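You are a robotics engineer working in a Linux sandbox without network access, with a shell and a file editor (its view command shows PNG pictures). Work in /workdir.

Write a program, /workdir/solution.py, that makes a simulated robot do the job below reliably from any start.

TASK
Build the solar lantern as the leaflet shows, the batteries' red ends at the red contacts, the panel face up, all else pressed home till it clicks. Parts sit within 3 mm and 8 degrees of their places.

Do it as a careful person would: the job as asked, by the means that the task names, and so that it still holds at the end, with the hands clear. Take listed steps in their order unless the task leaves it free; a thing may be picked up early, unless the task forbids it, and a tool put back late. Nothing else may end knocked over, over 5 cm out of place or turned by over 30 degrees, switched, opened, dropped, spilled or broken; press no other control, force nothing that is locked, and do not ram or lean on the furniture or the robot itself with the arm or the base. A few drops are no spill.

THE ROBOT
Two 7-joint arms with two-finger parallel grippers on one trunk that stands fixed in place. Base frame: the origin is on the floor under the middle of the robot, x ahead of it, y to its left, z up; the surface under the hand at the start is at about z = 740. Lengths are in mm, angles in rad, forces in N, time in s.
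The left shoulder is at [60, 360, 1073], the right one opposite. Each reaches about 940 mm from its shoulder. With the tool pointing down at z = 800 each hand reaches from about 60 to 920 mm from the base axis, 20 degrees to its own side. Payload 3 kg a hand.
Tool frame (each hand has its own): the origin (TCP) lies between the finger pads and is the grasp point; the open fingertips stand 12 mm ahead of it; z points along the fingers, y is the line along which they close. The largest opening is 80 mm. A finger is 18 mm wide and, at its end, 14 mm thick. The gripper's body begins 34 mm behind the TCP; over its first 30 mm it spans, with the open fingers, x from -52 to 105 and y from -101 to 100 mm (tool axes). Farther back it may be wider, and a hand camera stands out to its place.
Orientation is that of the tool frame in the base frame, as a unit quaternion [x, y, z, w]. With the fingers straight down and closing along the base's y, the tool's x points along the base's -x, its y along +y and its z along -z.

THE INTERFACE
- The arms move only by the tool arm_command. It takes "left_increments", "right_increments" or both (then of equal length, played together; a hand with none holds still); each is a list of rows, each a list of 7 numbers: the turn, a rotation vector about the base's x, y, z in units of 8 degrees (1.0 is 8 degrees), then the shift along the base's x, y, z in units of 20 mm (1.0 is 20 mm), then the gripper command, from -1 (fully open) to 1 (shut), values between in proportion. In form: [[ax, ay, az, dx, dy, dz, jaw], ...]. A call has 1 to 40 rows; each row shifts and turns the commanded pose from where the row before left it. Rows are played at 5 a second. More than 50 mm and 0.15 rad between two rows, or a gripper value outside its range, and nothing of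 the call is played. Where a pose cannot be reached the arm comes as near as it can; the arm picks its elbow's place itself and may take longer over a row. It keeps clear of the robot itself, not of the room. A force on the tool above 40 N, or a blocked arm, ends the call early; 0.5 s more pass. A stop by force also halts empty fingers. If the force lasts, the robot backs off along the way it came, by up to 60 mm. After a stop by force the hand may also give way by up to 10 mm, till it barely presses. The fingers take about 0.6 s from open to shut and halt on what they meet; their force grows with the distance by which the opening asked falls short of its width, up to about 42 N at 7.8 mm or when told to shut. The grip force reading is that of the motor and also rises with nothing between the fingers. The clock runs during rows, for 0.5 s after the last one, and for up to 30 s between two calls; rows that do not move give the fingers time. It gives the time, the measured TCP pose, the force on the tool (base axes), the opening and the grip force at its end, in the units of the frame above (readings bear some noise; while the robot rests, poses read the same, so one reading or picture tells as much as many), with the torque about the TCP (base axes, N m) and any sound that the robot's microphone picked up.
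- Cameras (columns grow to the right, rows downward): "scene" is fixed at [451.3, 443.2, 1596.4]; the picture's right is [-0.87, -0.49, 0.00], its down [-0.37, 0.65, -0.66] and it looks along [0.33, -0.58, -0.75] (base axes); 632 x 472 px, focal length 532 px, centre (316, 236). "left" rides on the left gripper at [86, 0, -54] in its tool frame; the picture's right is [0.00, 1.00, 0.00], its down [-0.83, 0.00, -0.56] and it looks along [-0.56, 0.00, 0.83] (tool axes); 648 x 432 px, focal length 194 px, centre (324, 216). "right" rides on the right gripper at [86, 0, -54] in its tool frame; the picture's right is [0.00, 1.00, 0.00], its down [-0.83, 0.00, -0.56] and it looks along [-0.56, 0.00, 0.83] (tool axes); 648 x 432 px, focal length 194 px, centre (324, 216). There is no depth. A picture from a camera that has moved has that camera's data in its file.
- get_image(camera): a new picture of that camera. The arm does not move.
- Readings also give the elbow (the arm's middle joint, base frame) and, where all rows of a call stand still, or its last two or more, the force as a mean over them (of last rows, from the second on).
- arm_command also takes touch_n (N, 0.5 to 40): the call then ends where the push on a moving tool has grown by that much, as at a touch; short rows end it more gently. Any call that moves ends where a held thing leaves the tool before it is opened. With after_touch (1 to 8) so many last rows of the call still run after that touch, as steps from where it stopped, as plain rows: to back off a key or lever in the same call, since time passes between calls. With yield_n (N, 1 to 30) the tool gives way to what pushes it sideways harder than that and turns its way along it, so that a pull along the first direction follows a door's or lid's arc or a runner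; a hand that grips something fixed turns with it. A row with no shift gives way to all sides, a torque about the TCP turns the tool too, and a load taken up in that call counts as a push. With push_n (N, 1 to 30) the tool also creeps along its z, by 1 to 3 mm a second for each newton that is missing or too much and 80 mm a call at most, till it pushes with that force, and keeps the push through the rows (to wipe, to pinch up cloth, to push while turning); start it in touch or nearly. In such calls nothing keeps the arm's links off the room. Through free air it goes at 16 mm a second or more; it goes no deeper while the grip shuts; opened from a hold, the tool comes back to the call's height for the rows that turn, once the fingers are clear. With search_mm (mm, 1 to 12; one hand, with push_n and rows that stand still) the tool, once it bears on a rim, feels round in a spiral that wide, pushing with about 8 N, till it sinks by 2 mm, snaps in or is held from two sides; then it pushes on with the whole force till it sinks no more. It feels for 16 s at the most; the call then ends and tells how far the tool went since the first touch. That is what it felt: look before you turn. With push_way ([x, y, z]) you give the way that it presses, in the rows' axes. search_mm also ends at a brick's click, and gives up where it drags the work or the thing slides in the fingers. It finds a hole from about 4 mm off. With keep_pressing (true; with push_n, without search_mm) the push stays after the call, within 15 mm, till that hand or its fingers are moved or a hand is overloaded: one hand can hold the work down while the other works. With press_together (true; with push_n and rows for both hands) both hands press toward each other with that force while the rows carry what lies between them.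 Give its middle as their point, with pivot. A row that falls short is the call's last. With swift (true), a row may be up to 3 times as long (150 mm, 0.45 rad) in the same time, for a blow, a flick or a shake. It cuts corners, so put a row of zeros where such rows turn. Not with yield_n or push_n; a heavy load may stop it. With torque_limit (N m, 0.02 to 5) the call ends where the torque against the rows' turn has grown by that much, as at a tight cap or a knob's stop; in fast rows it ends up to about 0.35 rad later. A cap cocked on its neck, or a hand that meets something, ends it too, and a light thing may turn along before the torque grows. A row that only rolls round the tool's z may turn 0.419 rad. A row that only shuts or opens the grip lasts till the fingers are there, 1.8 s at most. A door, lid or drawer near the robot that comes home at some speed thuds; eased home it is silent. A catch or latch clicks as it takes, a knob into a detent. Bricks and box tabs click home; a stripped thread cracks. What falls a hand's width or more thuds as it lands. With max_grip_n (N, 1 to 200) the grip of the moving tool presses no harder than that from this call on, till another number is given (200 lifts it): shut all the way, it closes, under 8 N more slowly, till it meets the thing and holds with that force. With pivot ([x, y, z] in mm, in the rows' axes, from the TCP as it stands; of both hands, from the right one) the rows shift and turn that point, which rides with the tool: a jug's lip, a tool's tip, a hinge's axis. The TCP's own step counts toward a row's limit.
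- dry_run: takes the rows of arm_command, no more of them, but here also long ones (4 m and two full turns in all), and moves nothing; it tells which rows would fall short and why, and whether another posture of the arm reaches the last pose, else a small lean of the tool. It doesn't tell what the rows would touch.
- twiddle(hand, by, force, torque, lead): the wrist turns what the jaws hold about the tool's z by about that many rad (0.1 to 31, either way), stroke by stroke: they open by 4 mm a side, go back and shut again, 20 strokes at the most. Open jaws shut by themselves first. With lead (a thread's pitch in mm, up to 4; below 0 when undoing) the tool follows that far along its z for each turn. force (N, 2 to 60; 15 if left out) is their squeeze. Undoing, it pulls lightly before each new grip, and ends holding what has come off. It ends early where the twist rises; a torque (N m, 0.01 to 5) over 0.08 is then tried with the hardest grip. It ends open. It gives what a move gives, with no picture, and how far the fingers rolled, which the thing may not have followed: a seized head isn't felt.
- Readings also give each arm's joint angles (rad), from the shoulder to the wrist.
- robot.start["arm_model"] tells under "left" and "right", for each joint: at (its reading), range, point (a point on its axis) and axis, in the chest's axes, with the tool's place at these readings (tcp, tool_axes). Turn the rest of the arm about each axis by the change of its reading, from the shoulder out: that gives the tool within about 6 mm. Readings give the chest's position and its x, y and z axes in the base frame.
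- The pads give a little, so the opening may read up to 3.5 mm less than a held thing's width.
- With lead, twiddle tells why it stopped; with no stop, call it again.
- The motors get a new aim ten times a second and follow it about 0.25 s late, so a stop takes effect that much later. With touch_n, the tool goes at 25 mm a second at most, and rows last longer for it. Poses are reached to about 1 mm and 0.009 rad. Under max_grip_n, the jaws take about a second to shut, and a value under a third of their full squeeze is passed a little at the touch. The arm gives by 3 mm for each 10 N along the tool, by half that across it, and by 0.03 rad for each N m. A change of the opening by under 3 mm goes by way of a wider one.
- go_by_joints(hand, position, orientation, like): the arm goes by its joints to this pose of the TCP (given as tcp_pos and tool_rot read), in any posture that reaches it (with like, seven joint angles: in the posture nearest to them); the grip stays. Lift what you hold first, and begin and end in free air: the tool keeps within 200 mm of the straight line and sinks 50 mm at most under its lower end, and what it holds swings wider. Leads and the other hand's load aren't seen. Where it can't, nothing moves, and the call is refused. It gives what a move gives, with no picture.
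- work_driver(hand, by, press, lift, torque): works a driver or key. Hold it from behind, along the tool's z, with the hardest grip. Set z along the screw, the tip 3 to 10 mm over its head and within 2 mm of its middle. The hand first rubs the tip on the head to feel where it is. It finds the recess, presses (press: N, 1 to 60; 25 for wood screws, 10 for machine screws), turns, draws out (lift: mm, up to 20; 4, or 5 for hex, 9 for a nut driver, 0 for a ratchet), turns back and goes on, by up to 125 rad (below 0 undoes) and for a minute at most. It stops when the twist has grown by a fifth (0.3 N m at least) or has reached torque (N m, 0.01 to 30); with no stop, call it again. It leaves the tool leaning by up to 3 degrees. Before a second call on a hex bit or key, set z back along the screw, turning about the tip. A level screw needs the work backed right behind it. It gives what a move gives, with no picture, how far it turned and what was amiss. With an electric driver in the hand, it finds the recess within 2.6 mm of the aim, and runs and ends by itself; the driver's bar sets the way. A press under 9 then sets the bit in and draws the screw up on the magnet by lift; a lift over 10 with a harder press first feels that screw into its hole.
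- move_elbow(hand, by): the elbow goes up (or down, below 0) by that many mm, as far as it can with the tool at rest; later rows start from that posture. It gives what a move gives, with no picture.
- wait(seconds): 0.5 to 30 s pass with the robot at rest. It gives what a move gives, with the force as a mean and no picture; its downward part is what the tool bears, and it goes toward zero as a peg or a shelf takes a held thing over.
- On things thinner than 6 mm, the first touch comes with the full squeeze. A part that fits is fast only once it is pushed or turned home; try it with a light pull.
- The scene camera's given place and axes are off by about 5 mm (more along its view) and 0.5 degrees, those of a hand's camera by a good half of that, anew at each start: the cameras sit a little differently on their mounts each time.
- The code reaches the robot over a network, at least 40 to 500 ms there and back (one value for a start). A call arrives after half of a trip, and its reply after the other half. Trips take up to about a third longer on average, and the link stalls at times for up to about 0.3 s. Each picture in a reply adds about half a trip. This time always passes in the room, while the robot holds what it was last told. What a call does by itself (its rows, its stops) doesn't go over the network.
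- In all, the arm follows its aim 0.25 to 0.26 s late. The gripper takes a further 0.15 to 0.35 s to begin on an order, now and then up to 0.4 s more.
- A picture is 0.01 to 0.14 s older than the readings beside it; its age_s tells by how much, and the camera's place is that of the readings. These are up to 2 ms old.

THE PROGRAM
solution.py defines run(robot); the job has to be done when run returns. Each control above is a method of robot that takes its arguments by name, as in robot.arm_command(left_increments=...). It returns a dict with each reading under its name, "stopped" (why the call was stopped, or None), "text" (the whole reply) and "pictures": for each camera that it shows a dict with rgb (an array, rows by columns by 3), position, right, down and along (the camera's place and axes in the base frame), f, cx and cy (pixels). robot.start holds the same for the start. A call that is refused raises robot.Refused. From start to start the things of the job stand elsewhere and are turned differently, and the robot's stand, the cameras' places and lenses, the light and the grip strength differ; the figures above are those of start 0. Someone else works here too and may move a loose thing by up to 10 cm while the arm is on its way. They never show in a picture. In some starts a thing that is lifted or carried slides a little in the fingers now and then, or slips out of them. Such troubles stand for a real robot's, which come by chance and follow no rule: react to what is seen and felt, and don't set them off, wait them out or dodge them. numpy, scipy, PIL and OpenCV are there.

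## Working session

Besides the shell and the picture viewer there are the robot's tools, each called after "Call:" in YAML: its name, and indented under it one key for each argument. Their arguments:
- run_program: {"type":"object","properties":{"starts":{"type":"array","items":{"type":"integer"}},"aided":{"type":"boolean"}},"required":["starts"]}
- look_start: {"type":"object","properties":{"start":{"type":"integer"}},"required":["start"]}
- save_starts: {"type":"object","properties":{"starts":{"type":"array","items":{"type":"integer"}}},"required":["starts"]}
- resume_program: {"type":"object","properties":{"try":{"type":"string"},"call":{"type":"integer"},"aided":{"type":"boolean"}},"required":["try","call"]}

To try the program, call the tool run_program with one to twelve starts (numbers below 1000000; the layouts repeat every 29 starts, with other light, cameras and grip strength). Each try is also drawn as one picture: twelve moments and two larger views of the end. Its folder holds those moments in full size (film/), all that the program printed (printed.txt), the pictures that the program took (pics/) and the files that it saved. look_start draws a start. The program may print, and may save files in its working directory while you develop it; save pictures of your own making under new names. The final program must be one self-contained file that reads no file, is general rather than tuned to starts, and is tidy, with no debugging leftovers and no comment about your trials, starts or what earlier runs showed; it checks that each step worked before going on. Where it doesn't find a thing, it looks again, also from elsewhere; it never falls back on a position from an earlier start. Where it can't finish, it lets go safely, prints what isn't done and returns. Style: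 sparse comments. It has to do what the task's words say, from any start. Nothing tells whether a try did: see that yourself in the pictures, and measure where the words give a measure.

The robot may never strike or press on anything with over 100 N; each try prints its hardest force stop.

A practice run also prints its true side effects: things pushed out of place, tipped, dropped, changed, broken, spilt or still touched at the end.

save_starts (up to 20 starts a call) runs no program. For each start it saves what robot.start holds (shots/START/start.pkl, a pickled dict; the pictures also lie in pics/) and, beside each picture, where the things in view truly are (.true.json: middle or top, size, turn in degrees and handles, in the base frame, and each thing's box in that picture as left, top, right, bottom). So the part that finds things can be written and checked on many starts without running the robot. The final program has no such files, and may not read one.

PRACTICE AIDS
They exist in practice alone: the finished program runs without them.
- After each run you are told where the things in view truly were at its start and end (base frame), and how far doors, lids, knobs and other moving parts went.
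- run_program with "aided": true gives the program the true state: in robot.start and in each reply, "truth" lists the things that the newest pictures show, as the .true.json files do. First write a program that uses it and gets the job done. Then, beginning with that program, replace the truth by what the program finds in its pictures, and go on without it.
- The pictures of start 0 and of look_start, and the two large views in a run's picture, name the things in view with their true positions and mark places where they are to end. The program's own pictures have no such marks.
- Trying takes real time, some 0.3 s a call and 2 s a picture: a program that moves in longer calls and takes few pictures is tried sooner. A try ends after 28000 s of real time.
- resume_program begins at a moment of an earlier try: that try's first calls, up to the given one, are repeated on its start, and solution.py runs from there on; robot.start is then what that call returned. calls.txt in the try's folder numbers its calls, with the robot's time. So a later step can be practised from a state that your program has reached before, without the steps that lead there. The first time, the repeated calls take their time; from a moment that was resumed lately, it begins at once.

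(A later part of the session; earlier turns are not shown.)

```bash
cd /workdir; cat > dev/pl.sh <<'E'
#!/bin/bash
# pl.sh run : the log without tracebacks
grep -v -E '^  (File|  )|^ *\.?$|^Traceback' /workdir/runs/$1*/printed.txt | sed -e 's/ truetilt 0$//' -e 's/ tilt 0.0 / /' -e "s/, 'yield_n': 2//" -e 's/stopped in row [0-9]* ([a-z]* hand): //' -e 's/  */ /g' | cut -c1-${2:-170}
E
chmod +x dev/pl.sh; dev/pl.sh 011_start18 | sed -n '11,200p' | grep -v "sure .* parts rest" | head -95
```

```text
[44|76] PLAN battery right last=True cost 2.7 lean 0 to [722.6 -68.6 760. ] call 23
[57|81] pic 10 sure 0.78 battery at [617.1 148.3 753. ] yaw -15.6 ERR [ 0.1 0.3 -0. ] yaw 0.4
[60|85] pic 11 sure 0.82 battery at [616.5 148.6 753. ] yaw -16.1 ERR [-0.5 0.6 -0. ] yaw -0.1
[61|88] #29 r {'touch_n': 4} at [615.5, 149.3, 762.6] F [-0.3, -0.2, 0.0] w 30.4 
[66|93] pic 12 held 0.6086956521739131 w 13.0 in tool [ 0.1 -0.1 13.1] battery at [616.2 148.4 753. ] yaw -16.3 ERR [-0.8 0.4 0. ] yaw -0.3
[71|101] pic 13 held 0.5789473684210527 w 13.0 in tool [ 0.8 -0. 13.3] battery at [721.7 -67.7 801.9] yaw -63.9 tilt 0.1 ERR [-0.3 0.3 -0.1] yaw 0.1
[71|101] pic 13 sure 0.85 foot at [708.3 -75.7 756.5] yaw -64.0 ERR [0.3 0.3 0.5] yaw 0.0
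[73|105] pic 14 held 0.6666666666666666 w 13.0 in tool [ 1. 0. 11.7] battery at [722.3 -68.8 788. ] yaw -63.8 tilt 0.2 ERR [ 0.3 -0.8 1. ] yaw -0.8
[73|105] pic 14 sure 0.85 foot at [708. -75.4 756.5] yaw -64.0 ERR [0. 0.6 0.5] yaw 0.0
[75|110] #39 r {'touch_n': 3} at [722.7, -68.3, 778.5] F [-2.4, -2.6, 0.4] w 13.0 touch; 
[78|114] #40 r {'push_n': 12} at [722.1, -68.7, 772.9] F [-3.0, -1.6, 12.2] w 13.0 snap 
[80|117] #41 r {'push_n': 1} at [722.0, -68.7, 773.0] F [1.0, 2.3, 1.8] w 13.0 
[86|123] pic 15 sure 0.85 foot at [708.8 -75.6 756.5] yaw -64.0 ERR [-0.2 0.4 0.5] yaw -0.0
[93|129] PLAN battery left last=True cost 3.7 lean 5 to [694.4 -82.6 760. ] call 46
[98|134] pic 16 sure 0.95 battery at [629.8 191.1 753. ] yaw -16.1 ERR [ 0.8 0.1 -0. ] yaw -0.1 truetilt 2
[100|138] pic 17 sure 0.97 battery at [631. 190.6 753. ] yaw -16.0 ERR [ 2. -0.4 -0. ] yaw -0.0 truetilt 2
[102|141] #53 l {'touch_n': 4} at [631.2, 188.4, 764.0] F [-1.0, -0.9, -0.5] w 30.4 
[108|146] pic 18 held 0.5370370370370371 w 12.9 in tool [ 0.1 0.8 14.9] battery at [631.6 189.4 753. ] yaw -14.6 ERR [ 2.6 0.4 -0. ] yaw 2.4 truetilt 6
[113|155] pic 19 held 0.5740740740740741 w 12.9 in tool [-0.4 0.8 13.4] battery at [695.1 -83.7 804. ] yaw -64.3 tilt 0.3 ERR [ 2.1 -1.7 1. ] yaw 1.7 truetilt 6
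[113|155] pic 19 sure 0.80 foot at [708.8 -76.2 756.5] yaw -64.1 ERR [-0.2 -0.2 0.5] yaw -0.1
[114|159] pic 20 held 0.49019607843137253 w 12.9 in tool [ 0. 0.8 13.4] battery at [694.1 -83.3 785.4] yaw -64.2 tilt 0.1 ERR [ 2.1 -2.3 1.4] yaw 1.8 truetilt 7
[114|159] pic 20 sure 0.68 foot at [709.5 -76.6 756.5] yaw -64.2 ERR [ 0.5 -0.6 0.5] yaw -0.2
[116|166] #63 l {'touch_n': 3} at [694.2, -83.6, 780.1] F [2.9, -1.9, -0.1] w 12.9 touch; t
[119|170] #64 l {'push_n': 12} at [695.1, -83.2, 774.0] F [-2.6, 2.1, 11.4] w 12.9 snap 
[121|174] #65 l {'push_n': 1} at [694.7, -83.0, 774.1] F [-0.2, -0.7, -0.6] w 12.9 
[127|180] pic 21 sure 0.80 foot at [707.8 -75.8 756.5] yaw -64.5 ERR [-0.2 -0.8 0.5] yaw -0.5
[127|180] PLAN lamp unit left last=True cost 2.4 lean 5 to [707.8 -75.8 756. ] call 69
[132|185] pic 22 sure 0.97 lamp unit at [767.9 117.9 774. ] yaw 69.6 ERR [-0.1 -0.1 -0. ] yaw -0.4
[135|188] pic 23 sure 0.97 lamp unit at [768. 117.8 774. ] yaw 69.7 ERR [ 0. -0.2 -0. ] yaw -0.3
[136|191] #75 l {'touch_n': 4} at [767.4, 117.0, 799.9] F [0.1, -0.6, -0.1] w 37.8 
[143|197] pic 24 held 0.6867924528301886 w 17.3 in tool [ 3.8 -0.4 56.3] lamp unit at [768.8 117.6 774. ] yaw 69.2 ERR [ 0.8 -0.4 0. ] yaw -0.8
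[149|206] pic 25 held 0.6891385767790262 w 17.3 in tool [ 4.8 -0.5 55.9] lamp unit at [708.2 -77. 831.8] yaw 25.7 tilt 0.8 ERR [ 0.2 -0. 0.8] yaw -0.3
[149|206] pic 25 sure 0.77 foot at [707.6 -75.5 756.5] yaw -64.4 ERR [-0.4 -0.5 0.5] yaw -0.4
[151|210] pic 26 held 0.7018867924528301 w 17.3 in tool [ 4.5 -0. 55.7] lamp unit at [707.2 -74.6 812.8] yaw 25.8 tilt 0.4 ERR [ 0.2 -0.6 0.8] yaw -0.2
[151|210] pic 26 sure 0.75 foot at [708. -75.5 756.5] yaw -64.4 ERR [ 0. -0.5 0.5] yaw -0.4
[153|217] #87 l {'touch_n': 3} at [707.4, -74.7, 814.0] F [0.1, -0.5, 0.9] w 17.3 touch; 
[157|221] #88 l {'push_n': 15} at [707.7, -75.1, 812.4] F [-1.9, -0.4, 15.3] w 17.3 snap 
[159|224] #89 l {'push_n': 1} at [706.8, -74.8, 812.8] F [-0.3, -1.0, -0.5] w 17.3 
[165|230] pic 27 sure 0.86 foot at [706.8 -74.7 756.5] yaw -64.4 ERR [-0.2 0.3 0.5] yaw 0.6
[165|230] PLAN shade left last=True cost 5.1 lean 10 to [706.8 -74.7 784. ] call 93
[169|234] pic 28 sure 0.90 shade at [858.9 226. 776. ] yaw 8.8 ERR [-0.1 -0. 0. ] yaw -0.2
[172|237] pic 29 sure 0.97 shade at [859.3 226.2 776. ] yaw 9.1 ERR [0.3 0.2 0. ] yaw 0.1
[173|240] #99 l {'touch_n': 4} at [859.5, 226.6, 801.2] F [-0.4, -0.2, -1.0] w 69.9 
[180|246] pic 30 held 0.4896373056994819 w 53.6 in tool [ 9.3 0.6 57.8] shade at [860.5 226.4 776.1] yaw 8.8 ERR [1.5 0.4 0.1] yaw -0.2
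[187|258] pic 31 held 0.6796116504854369 w 53.6 in tool [11.1 0.4 56.2] shade at [704.9 -73. 878.7] yaw -63.9 tilt 0.4 ERR [-0.1 -0. 1.7] yaw 0.1
[187|258] pic 31 sure 0.85 foot at [707.1 -74.5 756.5] yaw -64.4 ERR [0.1 0.5 0.5] yaw 0.6
[190|263] pic 32 held 0.7014563106796117 w 53.6 in tool [10.6 -0. 56.1] shade at [706.7 -75.4 834.5] yaw -64.3 tilt 0.5 ERR [-0.3 -0.4 1.5] yaw 0.7
[190|263] pic 32 sure 0.87 foot at [706.8 -75.3 756.5] yaw -64.5 ERR [-0.2 -0.3 0.5] yaw 0.5
[191|269] #110 l {'touch_n': 3} at [707.6, -76.3, 841.6] F [-0.1, 0.0, 1.1] w 53.6 touch; t
[194|274] #111 l {'push_n': 15} at [707.4, -76.1, 840.5] F [-0.5, 1.2, 14.9] w 53.6 snap, pop 
[196|278] #112 l {'push_n': 1} at [706.6, -75.7, 840.7] F [0.0, -0.2, 0.1] w 53.6 
[202|284] pic 33 sure 0.78 foot at [706.4 -74.3 756.5] yaw -64.8 ERR [-0.6 0.7 0.5] yaw -0.8
[208|290] PLAN post right last=True cost 2.8 lean 5 to [762.3 -94.4 744.5] call 117
[214|297] pic 34 sure 0.83 post holder at [ 843.9 -272.2 752.5] yaw 89.0 ERR [-0.1 0.8 0.5] yaw 0.0
[214|297] pic 34 sure 0.80 post at [ 843.9 -331.7 804. ] yaw 89.0 ERR [0.9 1.3 0. ] yaw -0.0
[215|299] pic 35 sure 0.89 post at [ 844.5 -331.6 804. ] yaw 89.0 ERR [1.5 1.4 0. ] yaw -0.0
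[217|302] #124 r {'touch_n': 4} at [844.8, -331.0, 850.4] F [-0.2, 0.6, -1.1] w 21.4 
[224|307] pic 36 held 0.8095238095238095 w 7.2 in tool [ 7.4 -0.4 103.1] post at [ 845.9 -331. 804. ] yaw 89.0 ERR [2.9 2. 0. ] yaw 0.0
[231|318] pic 37 held 0.96 w 7.2 in tool [ 7.1 -0. 102.9] post at [759.9 -95.4 836.6] yaw 70.2 tilt 0.2 ERR [3.9 0.6 0.6] yaw -0.0
[231|318] pic 37 sure 0.77 foot at [706.6 -74.6 756.5] yaw -64.5 ERR [-0.4 0.4 0.5] yaw -0.5
[233|322] pic 38 held 0.9459459459459459 w 7.2 in tool [ 7.1 -0.4 103.5] post at [764.4 -93.7 820.1] yaw 70.2 tilt 0.3 ERR [3.4 0.3 0.1] yaw -0.0
[233|322] pic 38 sure 0.79 foot at [706.4 -74.6 756.5] yaw -64.5 ERR [-0.6 0.4 0.5] yaw -0.5
[235|326] #136 r {'touch_n': 3} at [762.0, -94.1, 859.3] F [0.1, -0.6, -0.1] w 7.2 touch; 
[236|331] #137 r {'push_n': 12} at [763.5, -94.1, 859.4] F [0.3, -1.3, 11.1] w 7.2 
[239|336] #138 r {'push_n': 22} at [765.2, -93.4, 859.1] F [0.2, -0.1, 22.1] w 7.2 
[241|340] #139 r {'push_n': 1} at [762.6, -94.4, 859.4] F [0.9, 0.4, 0.2] w 7.2 
[245|343] pic 39 held 0.95 w 7.2 in tool [ 6.5 0.1 103.1] post at [763.6 -94.5 820.1] yaw 70.6 tilt 0.6 ERR [4.6 0.5 0.1] yaw 0.0
[245|343] pic 39 sure 0.80 foot at [706.6 -74.6 756.5] yaw -64.4 ERR [-0.4 0.4 0.5] yaw -0.4
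[246|347] #143 r {'touch_n': 3} at [760.0, -94.4, 859.3] F [0.7, 0.4, 0.2] w 7.2 touch; 
[248|351] #144 r {'push_n': 12} at [761.2, -93.8, 859.2] F [-0.8, -0.2, 11.1] w 7.2 
[250|357] #145 r {'push_n': 22} at [762.5, -93.0, 858.8] F [-0.1, -0.8, 21.8] w 7.2 
[253|361] #146 r {'push_n': 1} at [759.8, -94.5, 859.1] F [0.4, 0.2, 1.3] w 7.2 
[256|363] pic 40 held 0.9166666666666666 w 7.2 in tool [ 6.3 0.3 102.8] post at [762.6 -94.3 820.1] yaw 70.7 tilt 0.3 ERR [4.6 0.7 0.1] yaw -0.0 truetilt 1
[256|364] pic 40 sure 0.78 foot at [706.7 -74.5 756.5] yaw -64.4 ERR [-0.3 0.5 0.5] yaw -0.4
[258|368] #150 r {'touch_n': 3} at [762.8, -95.2, 859.1] F [0.3, -0.9, 0.0] w 7.2 touch; 
[260|371] #151 r {'push_n': 12} at [763.1, -95.1, 858.8] F [-0.2, -1.0, 12.4] w 7.2 
[263|376] #152 r {'push_n': 22} at [765.1, -94.0, 858.6] F [-0.3, 0.0, 21.3] w 7.2 
[266|381] #153 r {'push_n': 1} at [762.9, -95.3, 859.1] F [-0.2, 0.4, 0.1] w 7.2 
[269|384] pic 41 held 0.9142857142857143 w 7.2 in tool [ 6. 0.3 102.3] post at [763.3 -94.3 819.9] yaw 70.7 tilt 0.4 ERR [ 5.3 0.7 -0.1] yaw 0.0 truetilt 1
[269|384] pic 41 sure 0.78 foot at [706.7 -74.5 756.5] yaw -64.4 ERR [-0.3 0.5 0.5] yaw -0.4
[270|387] #157 r {'touch_n': 3} at [759.7, -94.3, 858.9] F [0.0, 0.0, -1.1] w 7.2 touch; 
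[272|392] #158 r {'push_n': 12} at [760.6, -94.0, 858.6] F [-0.6, -0.7, 11.2] w 7.2 
[274|396] #159 r {'push_n': 22} at [761.7, -93.1, 858.5] F [-0.2, 0.7, 22.0] w 7.2 
[277|399] #160 r {'push_n': 1} at [760.0, -93.8, 858.7] F [0.0, 0.4, 0.6] w 7.2 
[280|403] pic 42 held 0.9428571428571428 w 7.2 in tool [ 6.1 0.1 102.2] post at [763.1 -94.3 819.8] yaw 70.7 tilt 0.2 ERR [ 5.1 0.7 -0.2] yaw -0.0 truetilt 1
[280|403] pic 42 sure 0.77 foot at [706.7 -74.6 756.5] yaw -64.3 ERR [-0.3 0.4 0.5] yaw -0.3
[282|407] #164 r {'touch_n': 3} at [760.3, -92.7, 858.9] F [0.4, -0.6, 0.0] w 7.2 touch; 
[284|411] #165 r {'push_n': 12} at [761.7, -92.5, 858.5] F [0.0, 0.4, 10.6] w 7.2 
[286|417] #166 r {'push_n': 22} at [762.6, -91.9, 858.4] F [-0.2, 0.7, 21.6] w 7.2 
[289|421] #167 r {'push_n': 1} at [760.9, -92.8, 858.6] F [0.8, -0.7, 0.3] w 7.2 
[292|424] pic 43 held 0.9393939393939394 w 7.2 in tool [ 5.9 0.5 101.9] post at [762.2 -94.7 819.7] yaw 70.3 tilt 0.1 ERR [5.2 1.3 0.7] yaw -0.0 truetilt 1
[292|424] pic 43 sure 0.81 foot at [706.7 -74.5 756.5] yaw -64.3 ERR [-0.3 0.5 0.5] yaw -0.3
[294|429] #171 r {'touch_n': 3} at [760.4, -95.3, 858.7] F [0.4, -0.1, 0.0] w 7.2 touch; 
[296|433] #172 r {'push_n': 12} at [761.7, -94.7, 858.2] F [0.4, 0.0, 12.1] w 7.2 
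[298|438] #173 r {'push_n': 22} at [763.0, -94.2, 858.0] F [0.0, 0.1, 21.2] w 7.2 
```

```bash
cd /workdir; ls; wc -l src/*.py dev/*.py; cat build.sh; cat src/a_geom.py src/b_shapes.py
```

```text
build.sh
dev
pics
runs
shots
solution.py
src
start0
  172 src/a_geom.py
   83 src/b_shapes.py
  300 src/c_vision.py
  137 src/d_arm.py
   78 src/e_plan.py
  307 src/f_job.py
   44 dev/base0.py
   46 dev/base1.py
   71 dev/debug.py
   26 dev/ex1.py
   21 dev/ex2.py
   47 dev/ex3.py
   23 dev/ex4.py
   75 dev/lib.py
  102 dev/meas.py
    7 dev/tr.py
   16 dev/view.py
   21 dev/x_align.py
 1576 total
#!/bin/bash
cd /workdir
cat src/[a-y]_*.py > solution.py
if [ "$1" != final ]; then echo "_EXTRA = [n for n in ('approach', 'take', 'carry', 'insert', 'fill', 'search', 'confirm', 'recover', 'set_down') if hasattr(Job, n)]" >> solution.py; cat dev/debug.py >> solution.py; [ -n "$1" ] && cat "$1" >> solution.py; fi
python3 -c "import solution" && wc -l solution.py
"""Builds the solar lantern: batteries, lamp, shade, posts, roof, panel, frame.

Parts are found by fitting box-and-rod models to the hand cameras' pictures.
Lengths are in mm, angles in degrees, poses are 4 x 4 matrices in the base frame.
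"""
import itertools

import cv2
import numpy as np
from scipy.spatial.transform import Rotation

TABLE = 740.0
UP = np.array([0.0, 0.0, 1.0])
HANDS = ('left', 'right')
WOOD, GREEN, GOLD, RED, BLUE, PALE, DARK, ANY = range(8)


class Trouble(Exception):
    """A step did not work."""


# ---------------------------------------------------------------- geometry

def pose(p=(0, 0, 0), turn=(0, 0, 0)):
    T = np.eye(4)
    T[:3, :3] = Rotation.from_rotvec(np.radians(turn)).as_matrix()
    T[:3, 3] = p
    return T


def spin(yaw):
    return pose(turn=(0, 0, yaw))


def inv(T):
    return np.linalg.inv(T)


def apply(T, points):
    return np.asarray(points, float) @ T[:3, :3].T + T[:3, 3]


def shifted(T, d):
    return pose(d) @ T


def raised(T, dz):
    return shifted(T, dz * UP)


def turned(T, turn, about):
    return pose(about, turn) @ pose(-np.asarray(about)) @ T


def unit(v):
    return v / np.maximum(np.sqrt((v * v).sum(-1, keepdims=True)), 1e-9)


def turn_between(A, B):
    return np.degrees(Rotation.from_matrix(B[:3, :3] @ A[:3, :3].T).as_rotvec())


def distance(A, B):
    return np.linalg.norm(A[:3, 3] - B[:3, 3])


def wrap(angle):
    return (angle + 180) % 360 - 180


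class Solids:
    """Boxes and rods (round about their own z), each with a pose, half sizes and a colour."""

    def __init__(self, T, half, rod, colour):
        self.T, self.half, self.rod, self.colour = T, half, rod, colour

    def __add__(self, other):
        return Solids(*(np.concatenate(pair) for pair in zip(vars(self).values(), vars(other).values())))

    def __getitem__(self, keep):
        return Solids(*(a[keep] for a in vars(self).values()))

    def moved(self, T):
        return Solids(T @ self.T, self.half, self.rod, self.colour)

    def grown(self, d):
        return Solids(self.T, self.half + d, self.rod, self.colour)

    def lowest(self):
        upright = np.abs(self.T[:, 2, :3]) * self.half
        across = np.where(self.rod, np.hypot(upright[:, 0], upright[:, 1]), upright[:, 0] + upright[:, 1])
        return (self.T[:, 2, 3] - across - upright[:, 2]).min()

    def cast(self, eye, points):
        """First hit of each ray (1 is at its point, inf is none) and the colour there."""
        rays, to = points - eye, self.T[:, :3, 3] - eye
        ways = unit(rays)
        middle = unit(ways.sum(0))
        cone = np.arccos(np.clip((ways @ middle).min(initial=1), -1, 1))
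        size = np.linalg.norm(self.half, axis=1) / np.linalg.norm(to, axis=1)
        s = self[(size >= 1) | (np.arccos(np.clip(unit(to) @ middle, -1, 1)) < cone + np.arcsin(np.minimum(size, 1)))]
        if not len(s.T) or not len(points):
            return np.full(len(points), np.inf), np.full(len(points), WOOD)
        axes = s.T[:, :3, :3].transpose(2, 0, 1)
        o = (axes * (eye - s.T[:, :3, 3])).sum(2)[..., None]
        d = (axes.reshape(-1, 3) @ rays.T).reshape(3, len(s.T), -1) + 1e-12
        centre, spread = -o / d, s.half.T[..., None] / np.abs(d)
        near, far = (centre - spread).max(0), (centre + spread).min(0)
        r = s.rod
        if r.any():
            o, d = o[:2, r], d[:2, r]
            A, B = (d * d).sum(0), (o * d).sum(0)
            square = B * B - A * ((o * o).sum(0) - s.half[r, :1] ** 2)
            root = np.sqrt(np.maximum(square, 0))
            near[r] = np.maximum(near[r], (-B - root) / A)
            far[r] = np.where(square > 0, np.minimum(far[r], (-B + root) / A), -1)
        t = np.where((near < far) & (near > 0), near, np.inf)
        first = t.min(0)
        return first, np.where(np.isfinite(first), s.colour[t.argmin(0)], WOOD)

    def gap(self, other, enough=40.0):
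        """A lower bound of the distance to other solids, by separating axes."""
        d = other.T[None, :, :3, 3] - self.T[:, None, :3, 3]
        spans = [np.einsum('mij,mj->mi', np.abs(s.T[:, :3, :3]), s.half) for s in (self, other)]
        i, j = np.nonzero((np.abs(d) - spans[0][:, None] - spans[1][None]).max(2) < enough)
        if not len(i):
            return enough
        A, B = self.T[i, :3, :3], other.T[j, :3, :3]
        a, b = A.transpose(0, 2, 1), B.transpose(0, 2, 1)
        crossed = np.cross(a[:, :, None], b[:, None]).reshape(-1, 9, 3)
        axes = unit(np.concatenate([a, b, crossed, d[i, j, None]], 1))
        apart = np.abs(axes @ d[i, j, :, None])[..., 0]
        for solids, k, R in ((self, i, A), (other, j, B)):
            e = np.abs(axes @ R) * solids.half[k, None]
            apart -= e[..., 2] + np.where(solids.rod[k, None], np.hypot(e[..., 0], e[..., 1]), e[..., 0] + e[..., 1])
        apart[np.linalg.norm(axes, axis=2) < 0.5] = -np.inf
        return min(enough, apart.max(1).min())


NOTHING = Solids(np.zeros((0, 4, 4)), np.zeros((0, 3)), np.zeros(0, bool), np.zeros(0, int))


def box(colour, x, y, z, rod=False):
    """A solid between limits; a single number stands for plus and minus that much."""
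    lo, hi = np.array([sorted(v) if np.ndim(v) else (-v, v) for v in (x, y, z)], float).T
    return Solids(pose((lo + hi) / 2)[None], ((hi - lo) / 2)[None], np.array([rod]), np.array([colour]))


def rod(colour, radius, z, x=0, y=0):
    return box(colour, (x - radius, x + radius), (y - radius, y + radius), z, rod=True)


def join(solids):
    return sum(solids, NOTHING)


def fourfold(solids):
    return join(solids.moved(spin(a)) for a in (0, 90, 180, 270))


def walls(colour, inner, outer, z):
    return fourfold(box(colour, (inner, outer), outer, z))


def gripper(width):
    fingers = join(box(DARK, 9, (s * width / 2, s * (width / 2 + 14)), (-6, 12))
                   + box(PALE, 10.5, (s * width / 2, s * (width / 2 + 27)), (-34, -6)) for s in (1, -1))
    return fingers + PALM


PALM = (box(PALE, 24, 102, (-50, -34)) + box(PALE, 33, 103, (-104, -50)) + box(DARK, (-52, -29), 35, (-82, -45))
        + box(DARK, (30, 106), 16, (-82, -46)) + rod(PALE, 58, (-270, -104)))


# ---------------------------------------------------------------- the parts

class Kind:
    """A sort of thing, with z up and 0 at its underside.

    key is its main colour and hint the colour it is searched by; it looks the same after a turn by period.
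    """

    def __init__(self, name, solids, key, period, hint=None):
        self.name, self.solids, self.key, self.period, self.hint = name, solids, key, period, hint or key

    def handled(self, width, bites, entry, press, wide=16, narrow=10, round_grip=False):
        """bites are heights on the part and depths in the pads. entry is its way from first touch to home.

        The jaws are wider than it by wide to take it, and by narrow to let go.
        """
        self.width, self.bites, self.entry, self.press = width, bites, entry, press
        self.wide, self.narrow, self.round_grip = wide, narrow, round_grip


SIGNS = list(itertools.product((1, -1), (1, -1)))
ON_SIDE = pose(turn=(0, 90, 0))

FOOT = Kind('foot', box(GREEN, 52, 52, (0, 16)) + box(DARK, 29.5, 29.5, (16, 18.7))
            + fourfold(rod(DARK, 4.2, (16, 16.1), 42, 42))
            + join(box(RED if a > 0 else PALE, (25.8 * a, 28 * a), (10 * b, 22 * b), (18.7, 33)) for a, b in SIGNS),
            GREEN, 360)
BATTERY = Kind('battery', (rod(DARK, 6.8, (-24.4, 9.7)) + rod(RED, 6.8, (9.7, 22.4))).moved(raised(ON_SIDE, 7)), RED, 360)
LAMP = Kind('lamp unit', box(PALE, 33, 33, (0, 27)) + box(PALE, 23.6, 23.6, (27, 33)) + rod(PALE, 9, (33, 67)), PALE, 90)
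SHADE = Kind('shade', walls(PALE, 24, 27, (0, 67)) + walls(GREEN, 24, 27, (67, 72)), PALE, 90, GREEN)
POST = Kind('post', rod(GOLD, 4, (0, 112)) + rod(GOLD, 2, (112, 117)), GOLD, 0)
ROOF = Kind('roof', box(GREEN, 52, 52, (8, 13)) + box(GREEN, 23, 23, (0, 8)) + box(GREEN, 22, 22, (13, 23))
            + fourfold(rod(ANY, 5, (13, 13.1), 42, 42)), GREEN, 90)
PANEL = Kind('solar panel', box(BLUE, 22, 22, (0, 3)), BLUE, 180)
FRAME = Kind('panel frame', walls(GOLD, 19.6, 29, (0, 17)), GOLD, 90)
REST = Kind('parts rest', box(PALE, 85, 40, (0, 6)), PALE, 360, BLUE)
HOLDER = Kind('post holder', box(PALE, 85, 25, (0, 25)), PALE, 180, GOLD)
LEAFLET = Kind('leaflet', box(PALE, 210, (0, 4), (0, 305)).moved(pose((0, 0, 2), (-30, 0, 0))), PALE, 360)

BATTERY.handled(14, [(7, 7), (7, 8.5), (7, 9.7)], entry=14, press=12, narrow=4)
LAMP.handled(18, [(56, 0), (60, 0)], entry=18, press=15, wide=20, round_grip=True)
SHADE.handled(54, [(58, 0), (63, 0)], entry=8, press=15)
POST.handled(8, [(104, 0), (104, 4)], entry=12, press=12, wide=14, narrow=8, round_grip=True)
ROOF.handled(44, [(19, 7), (19, 8.5)], entry=9, press=20)
PANEL.handled(44, [(1.5, 9.3), (1.5, 11.3)], entry=5, press=0, narrow=8)
FRAME.handled(58, [(11, 5), (11, 8)], entry=14, press=15, wide=14)

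STEPS = [(BATTERY, pose((0, 16, 20))), (BATTERY, pose((0, -16, 20))), (LAMP, pose((0, 0, 16))), (SHADE, pose((0, 0, 44))),
         *[(POST, pose((42 * a, 42 * b, 4.5))) for a, b in SIGNS],
         (ROOF, pose((0, 0, 108))), (PANEL, pose((0, 0, 131))), (FRAME, pose((0, 0, 121)))]
LOADS = {REST: [(BATTERY, pose((x, 0, 6), (0, 0, 90))) for x in (-15, -60)] + [(PANEL, pose((45, 0, 15)))],
         HOLDER: [(POST, pose((x, 0, 5))) for x in (-60, -20, 20, 60)]}


class Thing:
    """A thing in the room. What it carries moves with it."""

    def __init__(self, kind, T):
        self.kind, self.T, self.load, self.carrier = kind, T, [], None

    def family(self):
        return [self] + self.load

    def solids(self, T=None):
        own = join(t.kind.solids.moved(t.T) for t in self.family())
        return own if T is None else own.moved(T @ inv(self.T))

    def middle(self):
        return self.kind.solids.moved(self.T).T[:, :3, 3].mean(0)

    def put(self, T):
        change = T @ inv(self.T)
        for t in self.family():
            t.T = change @ t.T

    def ride(self, carrier):
        if self.carrier:
            self.carrier.load.remove(self)
        self.carrier = carrier
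        if carrier:
            carrier.load.append(self)
```

```bash
cd /workdir; cat src/c_vision.py
```

```text
# ---------------------------------------------------------------- seeing

MOUNT = pose((86, 0, -54), (0, -34.25, 0)) @ spin(90)
LAST_ROW = 358
FLAT = (20, 20, 0.01, 0.01, 0.01, 20)
STILL = np.zeros((1, 3))


def ramp(v, lo, hi):
    return np.clip((v - lo) / (hi - lo), 0, 1)


class Camera:
    """What is learnt of a hand's camera: the error of its mount and the table's tint in it."""

    def __init__(self):
        self.fix, self.offset, self.count, self.tint = np.eye(4), np.zeros(3), 0, None


class Picture:
    def __init__(self, camera, shot, tcp, robot):
        self.camera, self.robot, self.f = camera, robot, shot['f']
        self.centre = np.array([shot['cx'], shot['cy']]) - 0.5
        self.given = pose(shot['position'])
        axes = np.stack([shot['right'], shot['down'], shot['along']], 1)
        self.given[:3, :3] = Rotation.from_matrix(axes).as_matrix()
        camera.count += 1
        camera.offset += (tcp - (self.given @ inv(MOUNT))[:3, 3] - camera.offset) / camera.count
        self.image = cv2.GaussianBlur(shot['rgb'][:LAST_ROW, :, :3].astype(np.float32), (0, 0), 0.6)
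        self.size = np.array(self.image.shape[1::-1])
        self.maps = self.colour_maps()

    @property
    def T(self):
        T = self.given @ self.camera.fix
        T[:3, 3] += self.camera.offset
        return T

    @property
    def eye(self):
        return self.T[:3, 3]

    def project(self, points):
        q = apply(inv(self.T), points)
        return q[..., :2] / np.maximum(q[..., 2:], 1) * self.f + self.centre

    def rays(self, uv):
        return np.c_[(uv - self.centre) / self.f, np.ones(len(uv))] @ self.T[:3, :3].T

    def inside(self, uv, margin=0):
        return ((uv >= margin) & (uv <= self.size - 1 - margin)).all(-1)

    def colour_maps(self):
        """How far each pixel is of each colour, judged against the table's own colour."""
        log = np.log(self.image + 4)
        tone = np.stack([log[..., 0] - log[..., 1], log[..., 2] - log[..., 1]], -1)
        light = log.mean(2)
        x, y = np.mgrid[545:900:6, -520:320:6].reshape(2, -1)
        uv = self.project(np.c_[x, y, 0 * x + TABLE])
        u, v = np.round(uv[self.inside(uv)]).astype(int).T
        if self.camera.tint is None:
            self.camera.tint = np.median(tone[v, u], 0)
        tint, level = self.camera.tint, np.median(light)
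        for _ in range(3):
            wood = np.linalg.norm(tone[v, u] - tint, axis=1) < 0.04
            if wood.sum() > 50:
                tint, level = np.median(tone[v, u][wood], 0), np.median(light[v, u][wood])
        a, b = np.moveaxis(tone - tint, 2, 0)
        maps = np.zeros((ANY + 1,) + a.shape, np.float32)
        maps[GREEN] = ramp(-a, 0.13, 0.28) * ramp(-b, -0.14, -0.04)
        maps[GOLD] = ramp(-b, 0.1, 0.3) * ramp(a, -0.2, -0.05) * ramp(-b - a, -0.1, 0.05)
        maps[RED] = ramp(a, 0.15, 0.4) * (1 - maps[GOLD])
        maps[BLUE] = ramp(b, 0.2, 0.3) * ramp(-a, 0.06, 0.12)
        plain = 1 - maps.max(0)
        maps[DARK] = plain * ramp(level - light, 0.45, 0.8)
        maps[PALE] = plain * ramp(b, 0.035, 0.075) * ramp(light - level, -1.1, -0.7)
        maps[WOOD] = np.clip(1 - maps.sum(0), 0, 1)
        return maps

    def read(self, colours, points):
        uv = self.project(points)
        u, v = np.moveaxis(np.clip(np.round(uv), 0, self.size - 1).astype(int), -1, 0)
        return np.where(self.inside(uv), self.maps[colours, v, u], 0.4)

    def hidden(self, points, others):
        return (self.robot.grown(2) + others.grown(0.7)).cast(self.eye, points)[0] < 0.99


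def likeness(solids, key, pictures, others, shifts=STILL, count=800):
    """How well the colours agree with the solids at each shift, and how much of them is in view."""
    agree, area = np.zeros((ANY + 1, len(shifts))), np.zeros(ANY + 1)
    share = 0
    corners = np.array(list(itertools.product((1, -1), repeat=3)))
    corners = (solids.T[:, None, :3, 3] + (corners * (solids.half[:, None] + 5)) @ solids.T[:, :3, :3].transpose(0, 2, 1))
    for pic in pictures:
        eye = pic.eye
        uv = pic.project(corners.reshape(-1, 3))
        lo, hi = np.maximum(uv.min(0), -250), np.minimum(uv.max(0), pic.size + 250)
        if (hi < np.maximum(lo + 2, 0)).any() or (lo > pic.size).any():
            continue
        step = max(1.0, np.sqrt((hi - lo).prod() / count))
        uv = np.mgrid[lo[0]:hi[0]:step, lo[1]:hi[1]:step].reshape(2, -1).T
        rays = pic.rays(uv)
        outer = solids.grown(5).cast(eye, eye + rays)[0]
        uv, rays, outer = (a[np.isfinite(outer)] for a in (uv, rays, outer))
        depth, colour = solids.cast(eye, eye + rays)
        skin = np.isfinite(depth)
        points = eye + rays * np.where(skin, depth, outer)[:, None]
        seen = pic.inside(uv) & ~pic.hidden(points, others)
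        halo = seen & np.isinf(solids.grown(1).cast(eye, points)[0]) & (others.cast(eye, points)[1] != key)
        share = max(share, (seen & skin).sum() / max(skin.sum(), 1))
        use = seen & skin & (colour != ANY) | halo
        values = pic.read(np.where(skin, colour, key)[use], points[use] + shifts[:, None])
        for c in np.unique(colour[use]):
            agree[c] += values[:, colour[use] == c].sum(1) * step ** 2
            area[c] += (colour[use] == c).sum() * step ** 2
    if not area[1:].any():
        return np.zeros(len(shifts)), 0
    mean = agree / np.maximum(area, 1e-9)[:, None]
    weight = np.sqrt(area[1:])
    return weight @ mean[1:] / weight.sum() * (1 - 0.8 * mean[WOOD]), share


def outline(solids, eye, step):
    """Points and directions along the solids' edges, and along the rods' sides as the eye sees them."""
    points, ways = [], []
    for T, half, is_rod in zip(solids.T, solids.half, solids.rod):
        if is_rod:
            a = np.linspace(0, 2 * np.pi, int(np.clip(2 * np.pi * half[0] / step, 8, 24)), endpoint=False)
            for end in (1, -1) if half[2] > 0.5 else (1,):
                points.append(apply(T, np.c_[np.cos(a), np.sin(a), 0 * a + end] * half))
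                ways.append(np.c_[-np.sin(a), np.cos(a), 0 * a] @ T[:3, :3].T)
            o = (eye - T[:3, 3]) @ T[:3, :3]
            a = np.arctan2(o[1], o[0]) + np.array([1, -1]) * np.arccos(min(1, half[0] / (np.hypot(*o[:2]) + 1e-9)))
            lines = [(2, np.c_[np.cos(a), np.sin(a), 0 * a])]
        else:
            lines = [(k, np.insert(SIGNS, k, 0, axis=1)) for k in range(3)]
        for k, starts in lines:
            along = np.linspace(-1, 1, int(min(2 * half[k] / step, 30)) + 2)[1:-1]
            q = (starts[:, None] + along[:, None] * np.eye(3)[k]).reshape(-1, 3)
            points.append(apply(T, q * half))
            ways.append(np.tile(T[:3, k], (len(q), 1)))
    return np.concatenate(points), np.concatenate(ways)


def clear_edges(solids, pic, others):
    """The edge points that the picture should show plainly, with their normals in the picture."""
    eye = pic.eye
    points, ways = outline(solids, eye, 3.5 * np.linalg.norm(solids.T[0, :3, 3] - eye) / pic.f)
    uv = pic.project(points)
    keep = pic.inside(uv, 5) & (solids.grown(-0.04).cast(eye, points)[0] > 0.9995) & ~pic.hidden(points, others)
    points, ways, uv = points[keep], ways[keep], uv[keep]
    normals = unit(pic.project(points + 0.1 * ways) - uv)[:, ::-1] * (1, -1)
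    depth = apply(inv(pic.T), points)[:, 2:]
    (t1, c1), (t2, c2), (_, w1), (_, w2) = (
        solids.cast(eye, eye + pic.rays(uv + s * normals) * depth) for s in (0.8, -0.8, 3.5, -3.5))
    crease = (np.abs(1 / t1 + 1 / t2 - 2) > 0.4 / pic.f) & (w1 == c1) & (w2 == c2) & (c1 != WOOD)
    keep = (c1 != c2) | crease
    return points[keep], uv[keep], normals[keep]


def find_edges(pic, uv, normals, radius):
    """The offset along each normal to a strong edge near by, and that edge's strength."""
    s = np.arange(-radius - 1, radius + 1.01, 0.25)
    profile = 0
    for side in (-0.7, 0, 0.7):
        q = uv[:, None] + s[:, None] * normals[:, None] + side * (normals[:, None, ::-1] * (1, -1))
        profile = profile + cv2.remap(pic.image, q.astype(np.float32), None, cv2.INTER_CUBIC) / 3
    slope, s = np.linalg.norm(profile[:, 4:] - profile[:, :-4], axis=2), s[2:-2]
    peak = np.zeros(slope.shape, bool)
    peak[:, 1:-1] = (slope[:, 1:-1] >= slope[:, 2:]) & (slope[:, 1:-1] > slope[:, :-2])
    i = np.clip((slope * peak * np.exp(-0.5 * (s / radius) ** 2)).argmax(1), 1, len(s) - 2)
    k = np.arange(len(uv))
    a, b, c = slope[k, i - 1], slope[k, i], slope[k, i + 1]
    return s[i] + 0.25 * np.clip(0.5 * (a - c) / (a - 2 * b + c - 1e-9), -1, 1), b * peak[k, i]


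def fit(things, pictures, others, spread=FLAT, frame=None, camera=None, radii=(4, 2.5, 1.5, 1.5)):
    """Moves the things (and corrects the camera, if given) till their edges match the pictures.

    spread tells how far a thing may shift and turn along the frame's axes and about its origin.
    Returns for each thing the share of its edges that were met.
    """
    n = 6 * len(things)
    prior = 1 / np.r_[np.tile(spread, len(things)), (3, 3, 3, 0.6, 0.6, 0.6) if camera else np.full(6, 1e-3)] ** 2
    gone = np.zeros(n + 6)
    if camera:
        gone[n:] = np.r_[camera.fix[:3, 3], turn_between(np.eye(4), camera.fix)]
    axes = np.eye(3) if frame is None else frame[:3, :3]
    for radius in radii:
        pivots = [t.middle() if frame is None else frame[:3, 3] for t in things]
        rows, offsets, owners, counts = [np.zeros((0, n + 6))], [np.zeros(0)], [np.zeros(0)], np.zeros(len(things))
        for (k, thing), pic in itertools.product(enumerate(things), pictures):
            points, uv, normals = clear_edges(thing.solids(), pic, join(t.solids() for t in things if t is not thing) + others)
            if not len(points):
                continue
            offset, strength = find_edges(pic, uv, normals, radius)
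            q = apply(inv(pic.T), points)
            g = np.c_[normals, -(normals * q[:, :2]).sum(1) / q[:, 2]] * pic.f / q[:, 2:]
            way = g @ pic.T[:3, :3].T
            J = np.zeros((len(q), n + 6))
            J[:, 6 * k:6 * k + 6] = np.c_[way @ axes, np.radians(np.cross(points - pivots[k], way) @ axes)]
            J[:, n:] = -np.c_[g, np.radians(np.cross(q, g))]
            rows.append(J[strength > 6])
            offsets.append(offset[strength > 6])
            owners.append(np.full(len(rows[-1]), k))
            counts[k] += len(q)
        J, offset, owner = np.vstack(rows), np.concatenate(offsets), np.concatenate(owners)
        step = np.zeros(n + 6)
        for scale in (radius, radius / 2, radius / 3, radius / 4, radius / 4):
            weighted = J.T / (1 + ((offset - J @ step) / scale) ** 2)
            step = np.linalg.solve(weighted @ J + np.diag(prior), weighted @ offset - prior * gone)
        gone += step
        for thing, pivot, x in zip(things, pivots, step.reshape(-1, 6)):
            thing.put(shifted(turned(thing.T, axes @ x[3:], pivot), axes @ x[:3]))
        if camera:
            camera.fix = camera.fix @ pose(step[n:n + 3], step[n + 3:])
    met = np.abs(offset - J @ step) < 0.8
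    return np.array([(met & (owner == k)).sum() for k in range(len(things))]) / np.maximum(counts, 12)


def square(reach, step):
    g = np.arange(-round(reach / step), round(reach / step) + 1) * step
    return np.array([(x, y, 0.0) for x in g for y in g])


def best_near(thing, guesses, pictures, others, shifts, rays=800):
    """The likeness and pose of the best match among the guesses and their shifts."""
    best, solids = (0, guesses[0]), thing.solids(np.eye(4))
    for guess in guesses:
        score, share = likeness(solids.moved(guess), thing.kind.key, pictures, others, shifts, rays)
        score = score * min(1, share / 0.5) - 1e-4 * np.linalg.norm(shifts, axis=1)
        if score.max() > best[0]:
            best = (score.max(), shifted(guess, shifts[score.argmax()]))
    return best


def settle(thing, pictures, others, reach=8, spread=FLAT):
    """Fits a thing that is about where it is thought to be; returns how sure the match is."""
    yaws = (0, -4, 4, -8, 8) if thing.kind.period or thing.T[2, 2] < 0.5 else (0,)
    guesses = [turned(thing.T, yaw * UP, thing.middle()) for yaw in yaws]
    thing.put(best_near(thing, guesses, pictures, others, square(reach, reach / 5))[1])
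    met = fit([thing], pictures, others, spread)[0]
    score, share = likeness(thing.solids(), thing.kind.key, pictures, others)
    return score[0] * min(1, share / 0.3) * min(1, 0.4 + met)


def seeds(colour, height, pictures, others, cell=50):
    """Places where unexplained pixels of a colour lie, each with the picture that shows most of them."""
    found = {}
    for pic in pictures:
        v, u = np.nonzero(pic.maps[colour, ::2, ::2] > 0.5)
        rays = pic.rays(2.0 * np.c_[u, v])
        rays = rays[rays[:, 2] < -0.25]
        points = pic.eye + rays * ((height - pic.eye[2]) / rays[:, 2:])
        points = points[(np.abs(points[:, :2] - (790, -100)) < (270, 520)).all(1)]
        t, behind = others.grown(4).cast(pic.eye, points)
        points = points[(t > 0.95) & (behind != colour) & np.isinf(pic.robot.grown(3).cast(pic.eye, points)[0])]
        cells, counts = np.unique(np.round(points[:, :2] / cell).astype(int), axis=0, return_counts=True)
        for c, count in zip(map(tuple, cells), counts):
            if count >= 3 and count > found.get(c, (0,))[0]:
                found[c] = (count, pic)
    return [(np.array(c) * cell, pic) for c, (_, pic) in found.items()]


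def hunt(thing, lies, pictures, others, allowed=None):
    """Looks all over the table for a thing that lies in one of the given ways; returns how sure the find is."""
    rough = []
    for T in lies:
        period = thing.kind.period if T[2, 2] > 0.5 else 360
        solids = thing.solids(T)
        spot = solids.T[solids.colour == thing.kind.hint, :3, 3].mean(0)
        for place, pic in seeds(thing.kind.hint, spot[2], pictures, others):
            guesses = [pose(np.r_[place, spot[2]], yaw * UP) @ shifted(T, -spot) for yaw in range(0, period or 1, 15)]
            rough.append(best_near(thing, guesses, [pic], NOTHING, square(35, 7), 300) + (pic,))
    best, tried = (0, thing.T), []
    for score, T, pic in sorted(rough, key=lambda r: -r[0]):
        if len(tried) == 6 or score < 0.2:
            break
        if any(np.abs(T - other)[:3].max() < 0.1 for other in tried) or thing.solids(T).gap(others) < -12:
            continue
        tried.append(T)
        thing.put(T)
        settle(thing, [pic], others)
        sure = settle(thing, pictures, others, reach=4)
        if sure > best[0] and thing.solids().gap(others) > -4 and (allowed is None or allowed(thing)):
            best = (sure, thing.T)
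    thing.put(best[1])
    return best[0]


def find_leaflet(pictures, others):
    """The leaflet stands at the back and faces the robot; its lower part shows against the table."""
    lower = LEAFLET.solids.T[0] @ pose((0, 0, -90))
    lower = Thing(Kind('', box(PALE, 210, 2, 62).moved(lower), PALE, 360), np.eye(4))
    guesses = [pose((x, y, TABLE), (0, 0, yaw)) for x in (870, 970) for y in (-110, 0, 110) for yaw in range(-126, -53, 6)]
    lower.put(best_near(lower, guesses, pictures, others, square(56, 8))[1])
    return settle(lower, pictures, others, reach=12), Thing(LEAFLET, lower.T)
```

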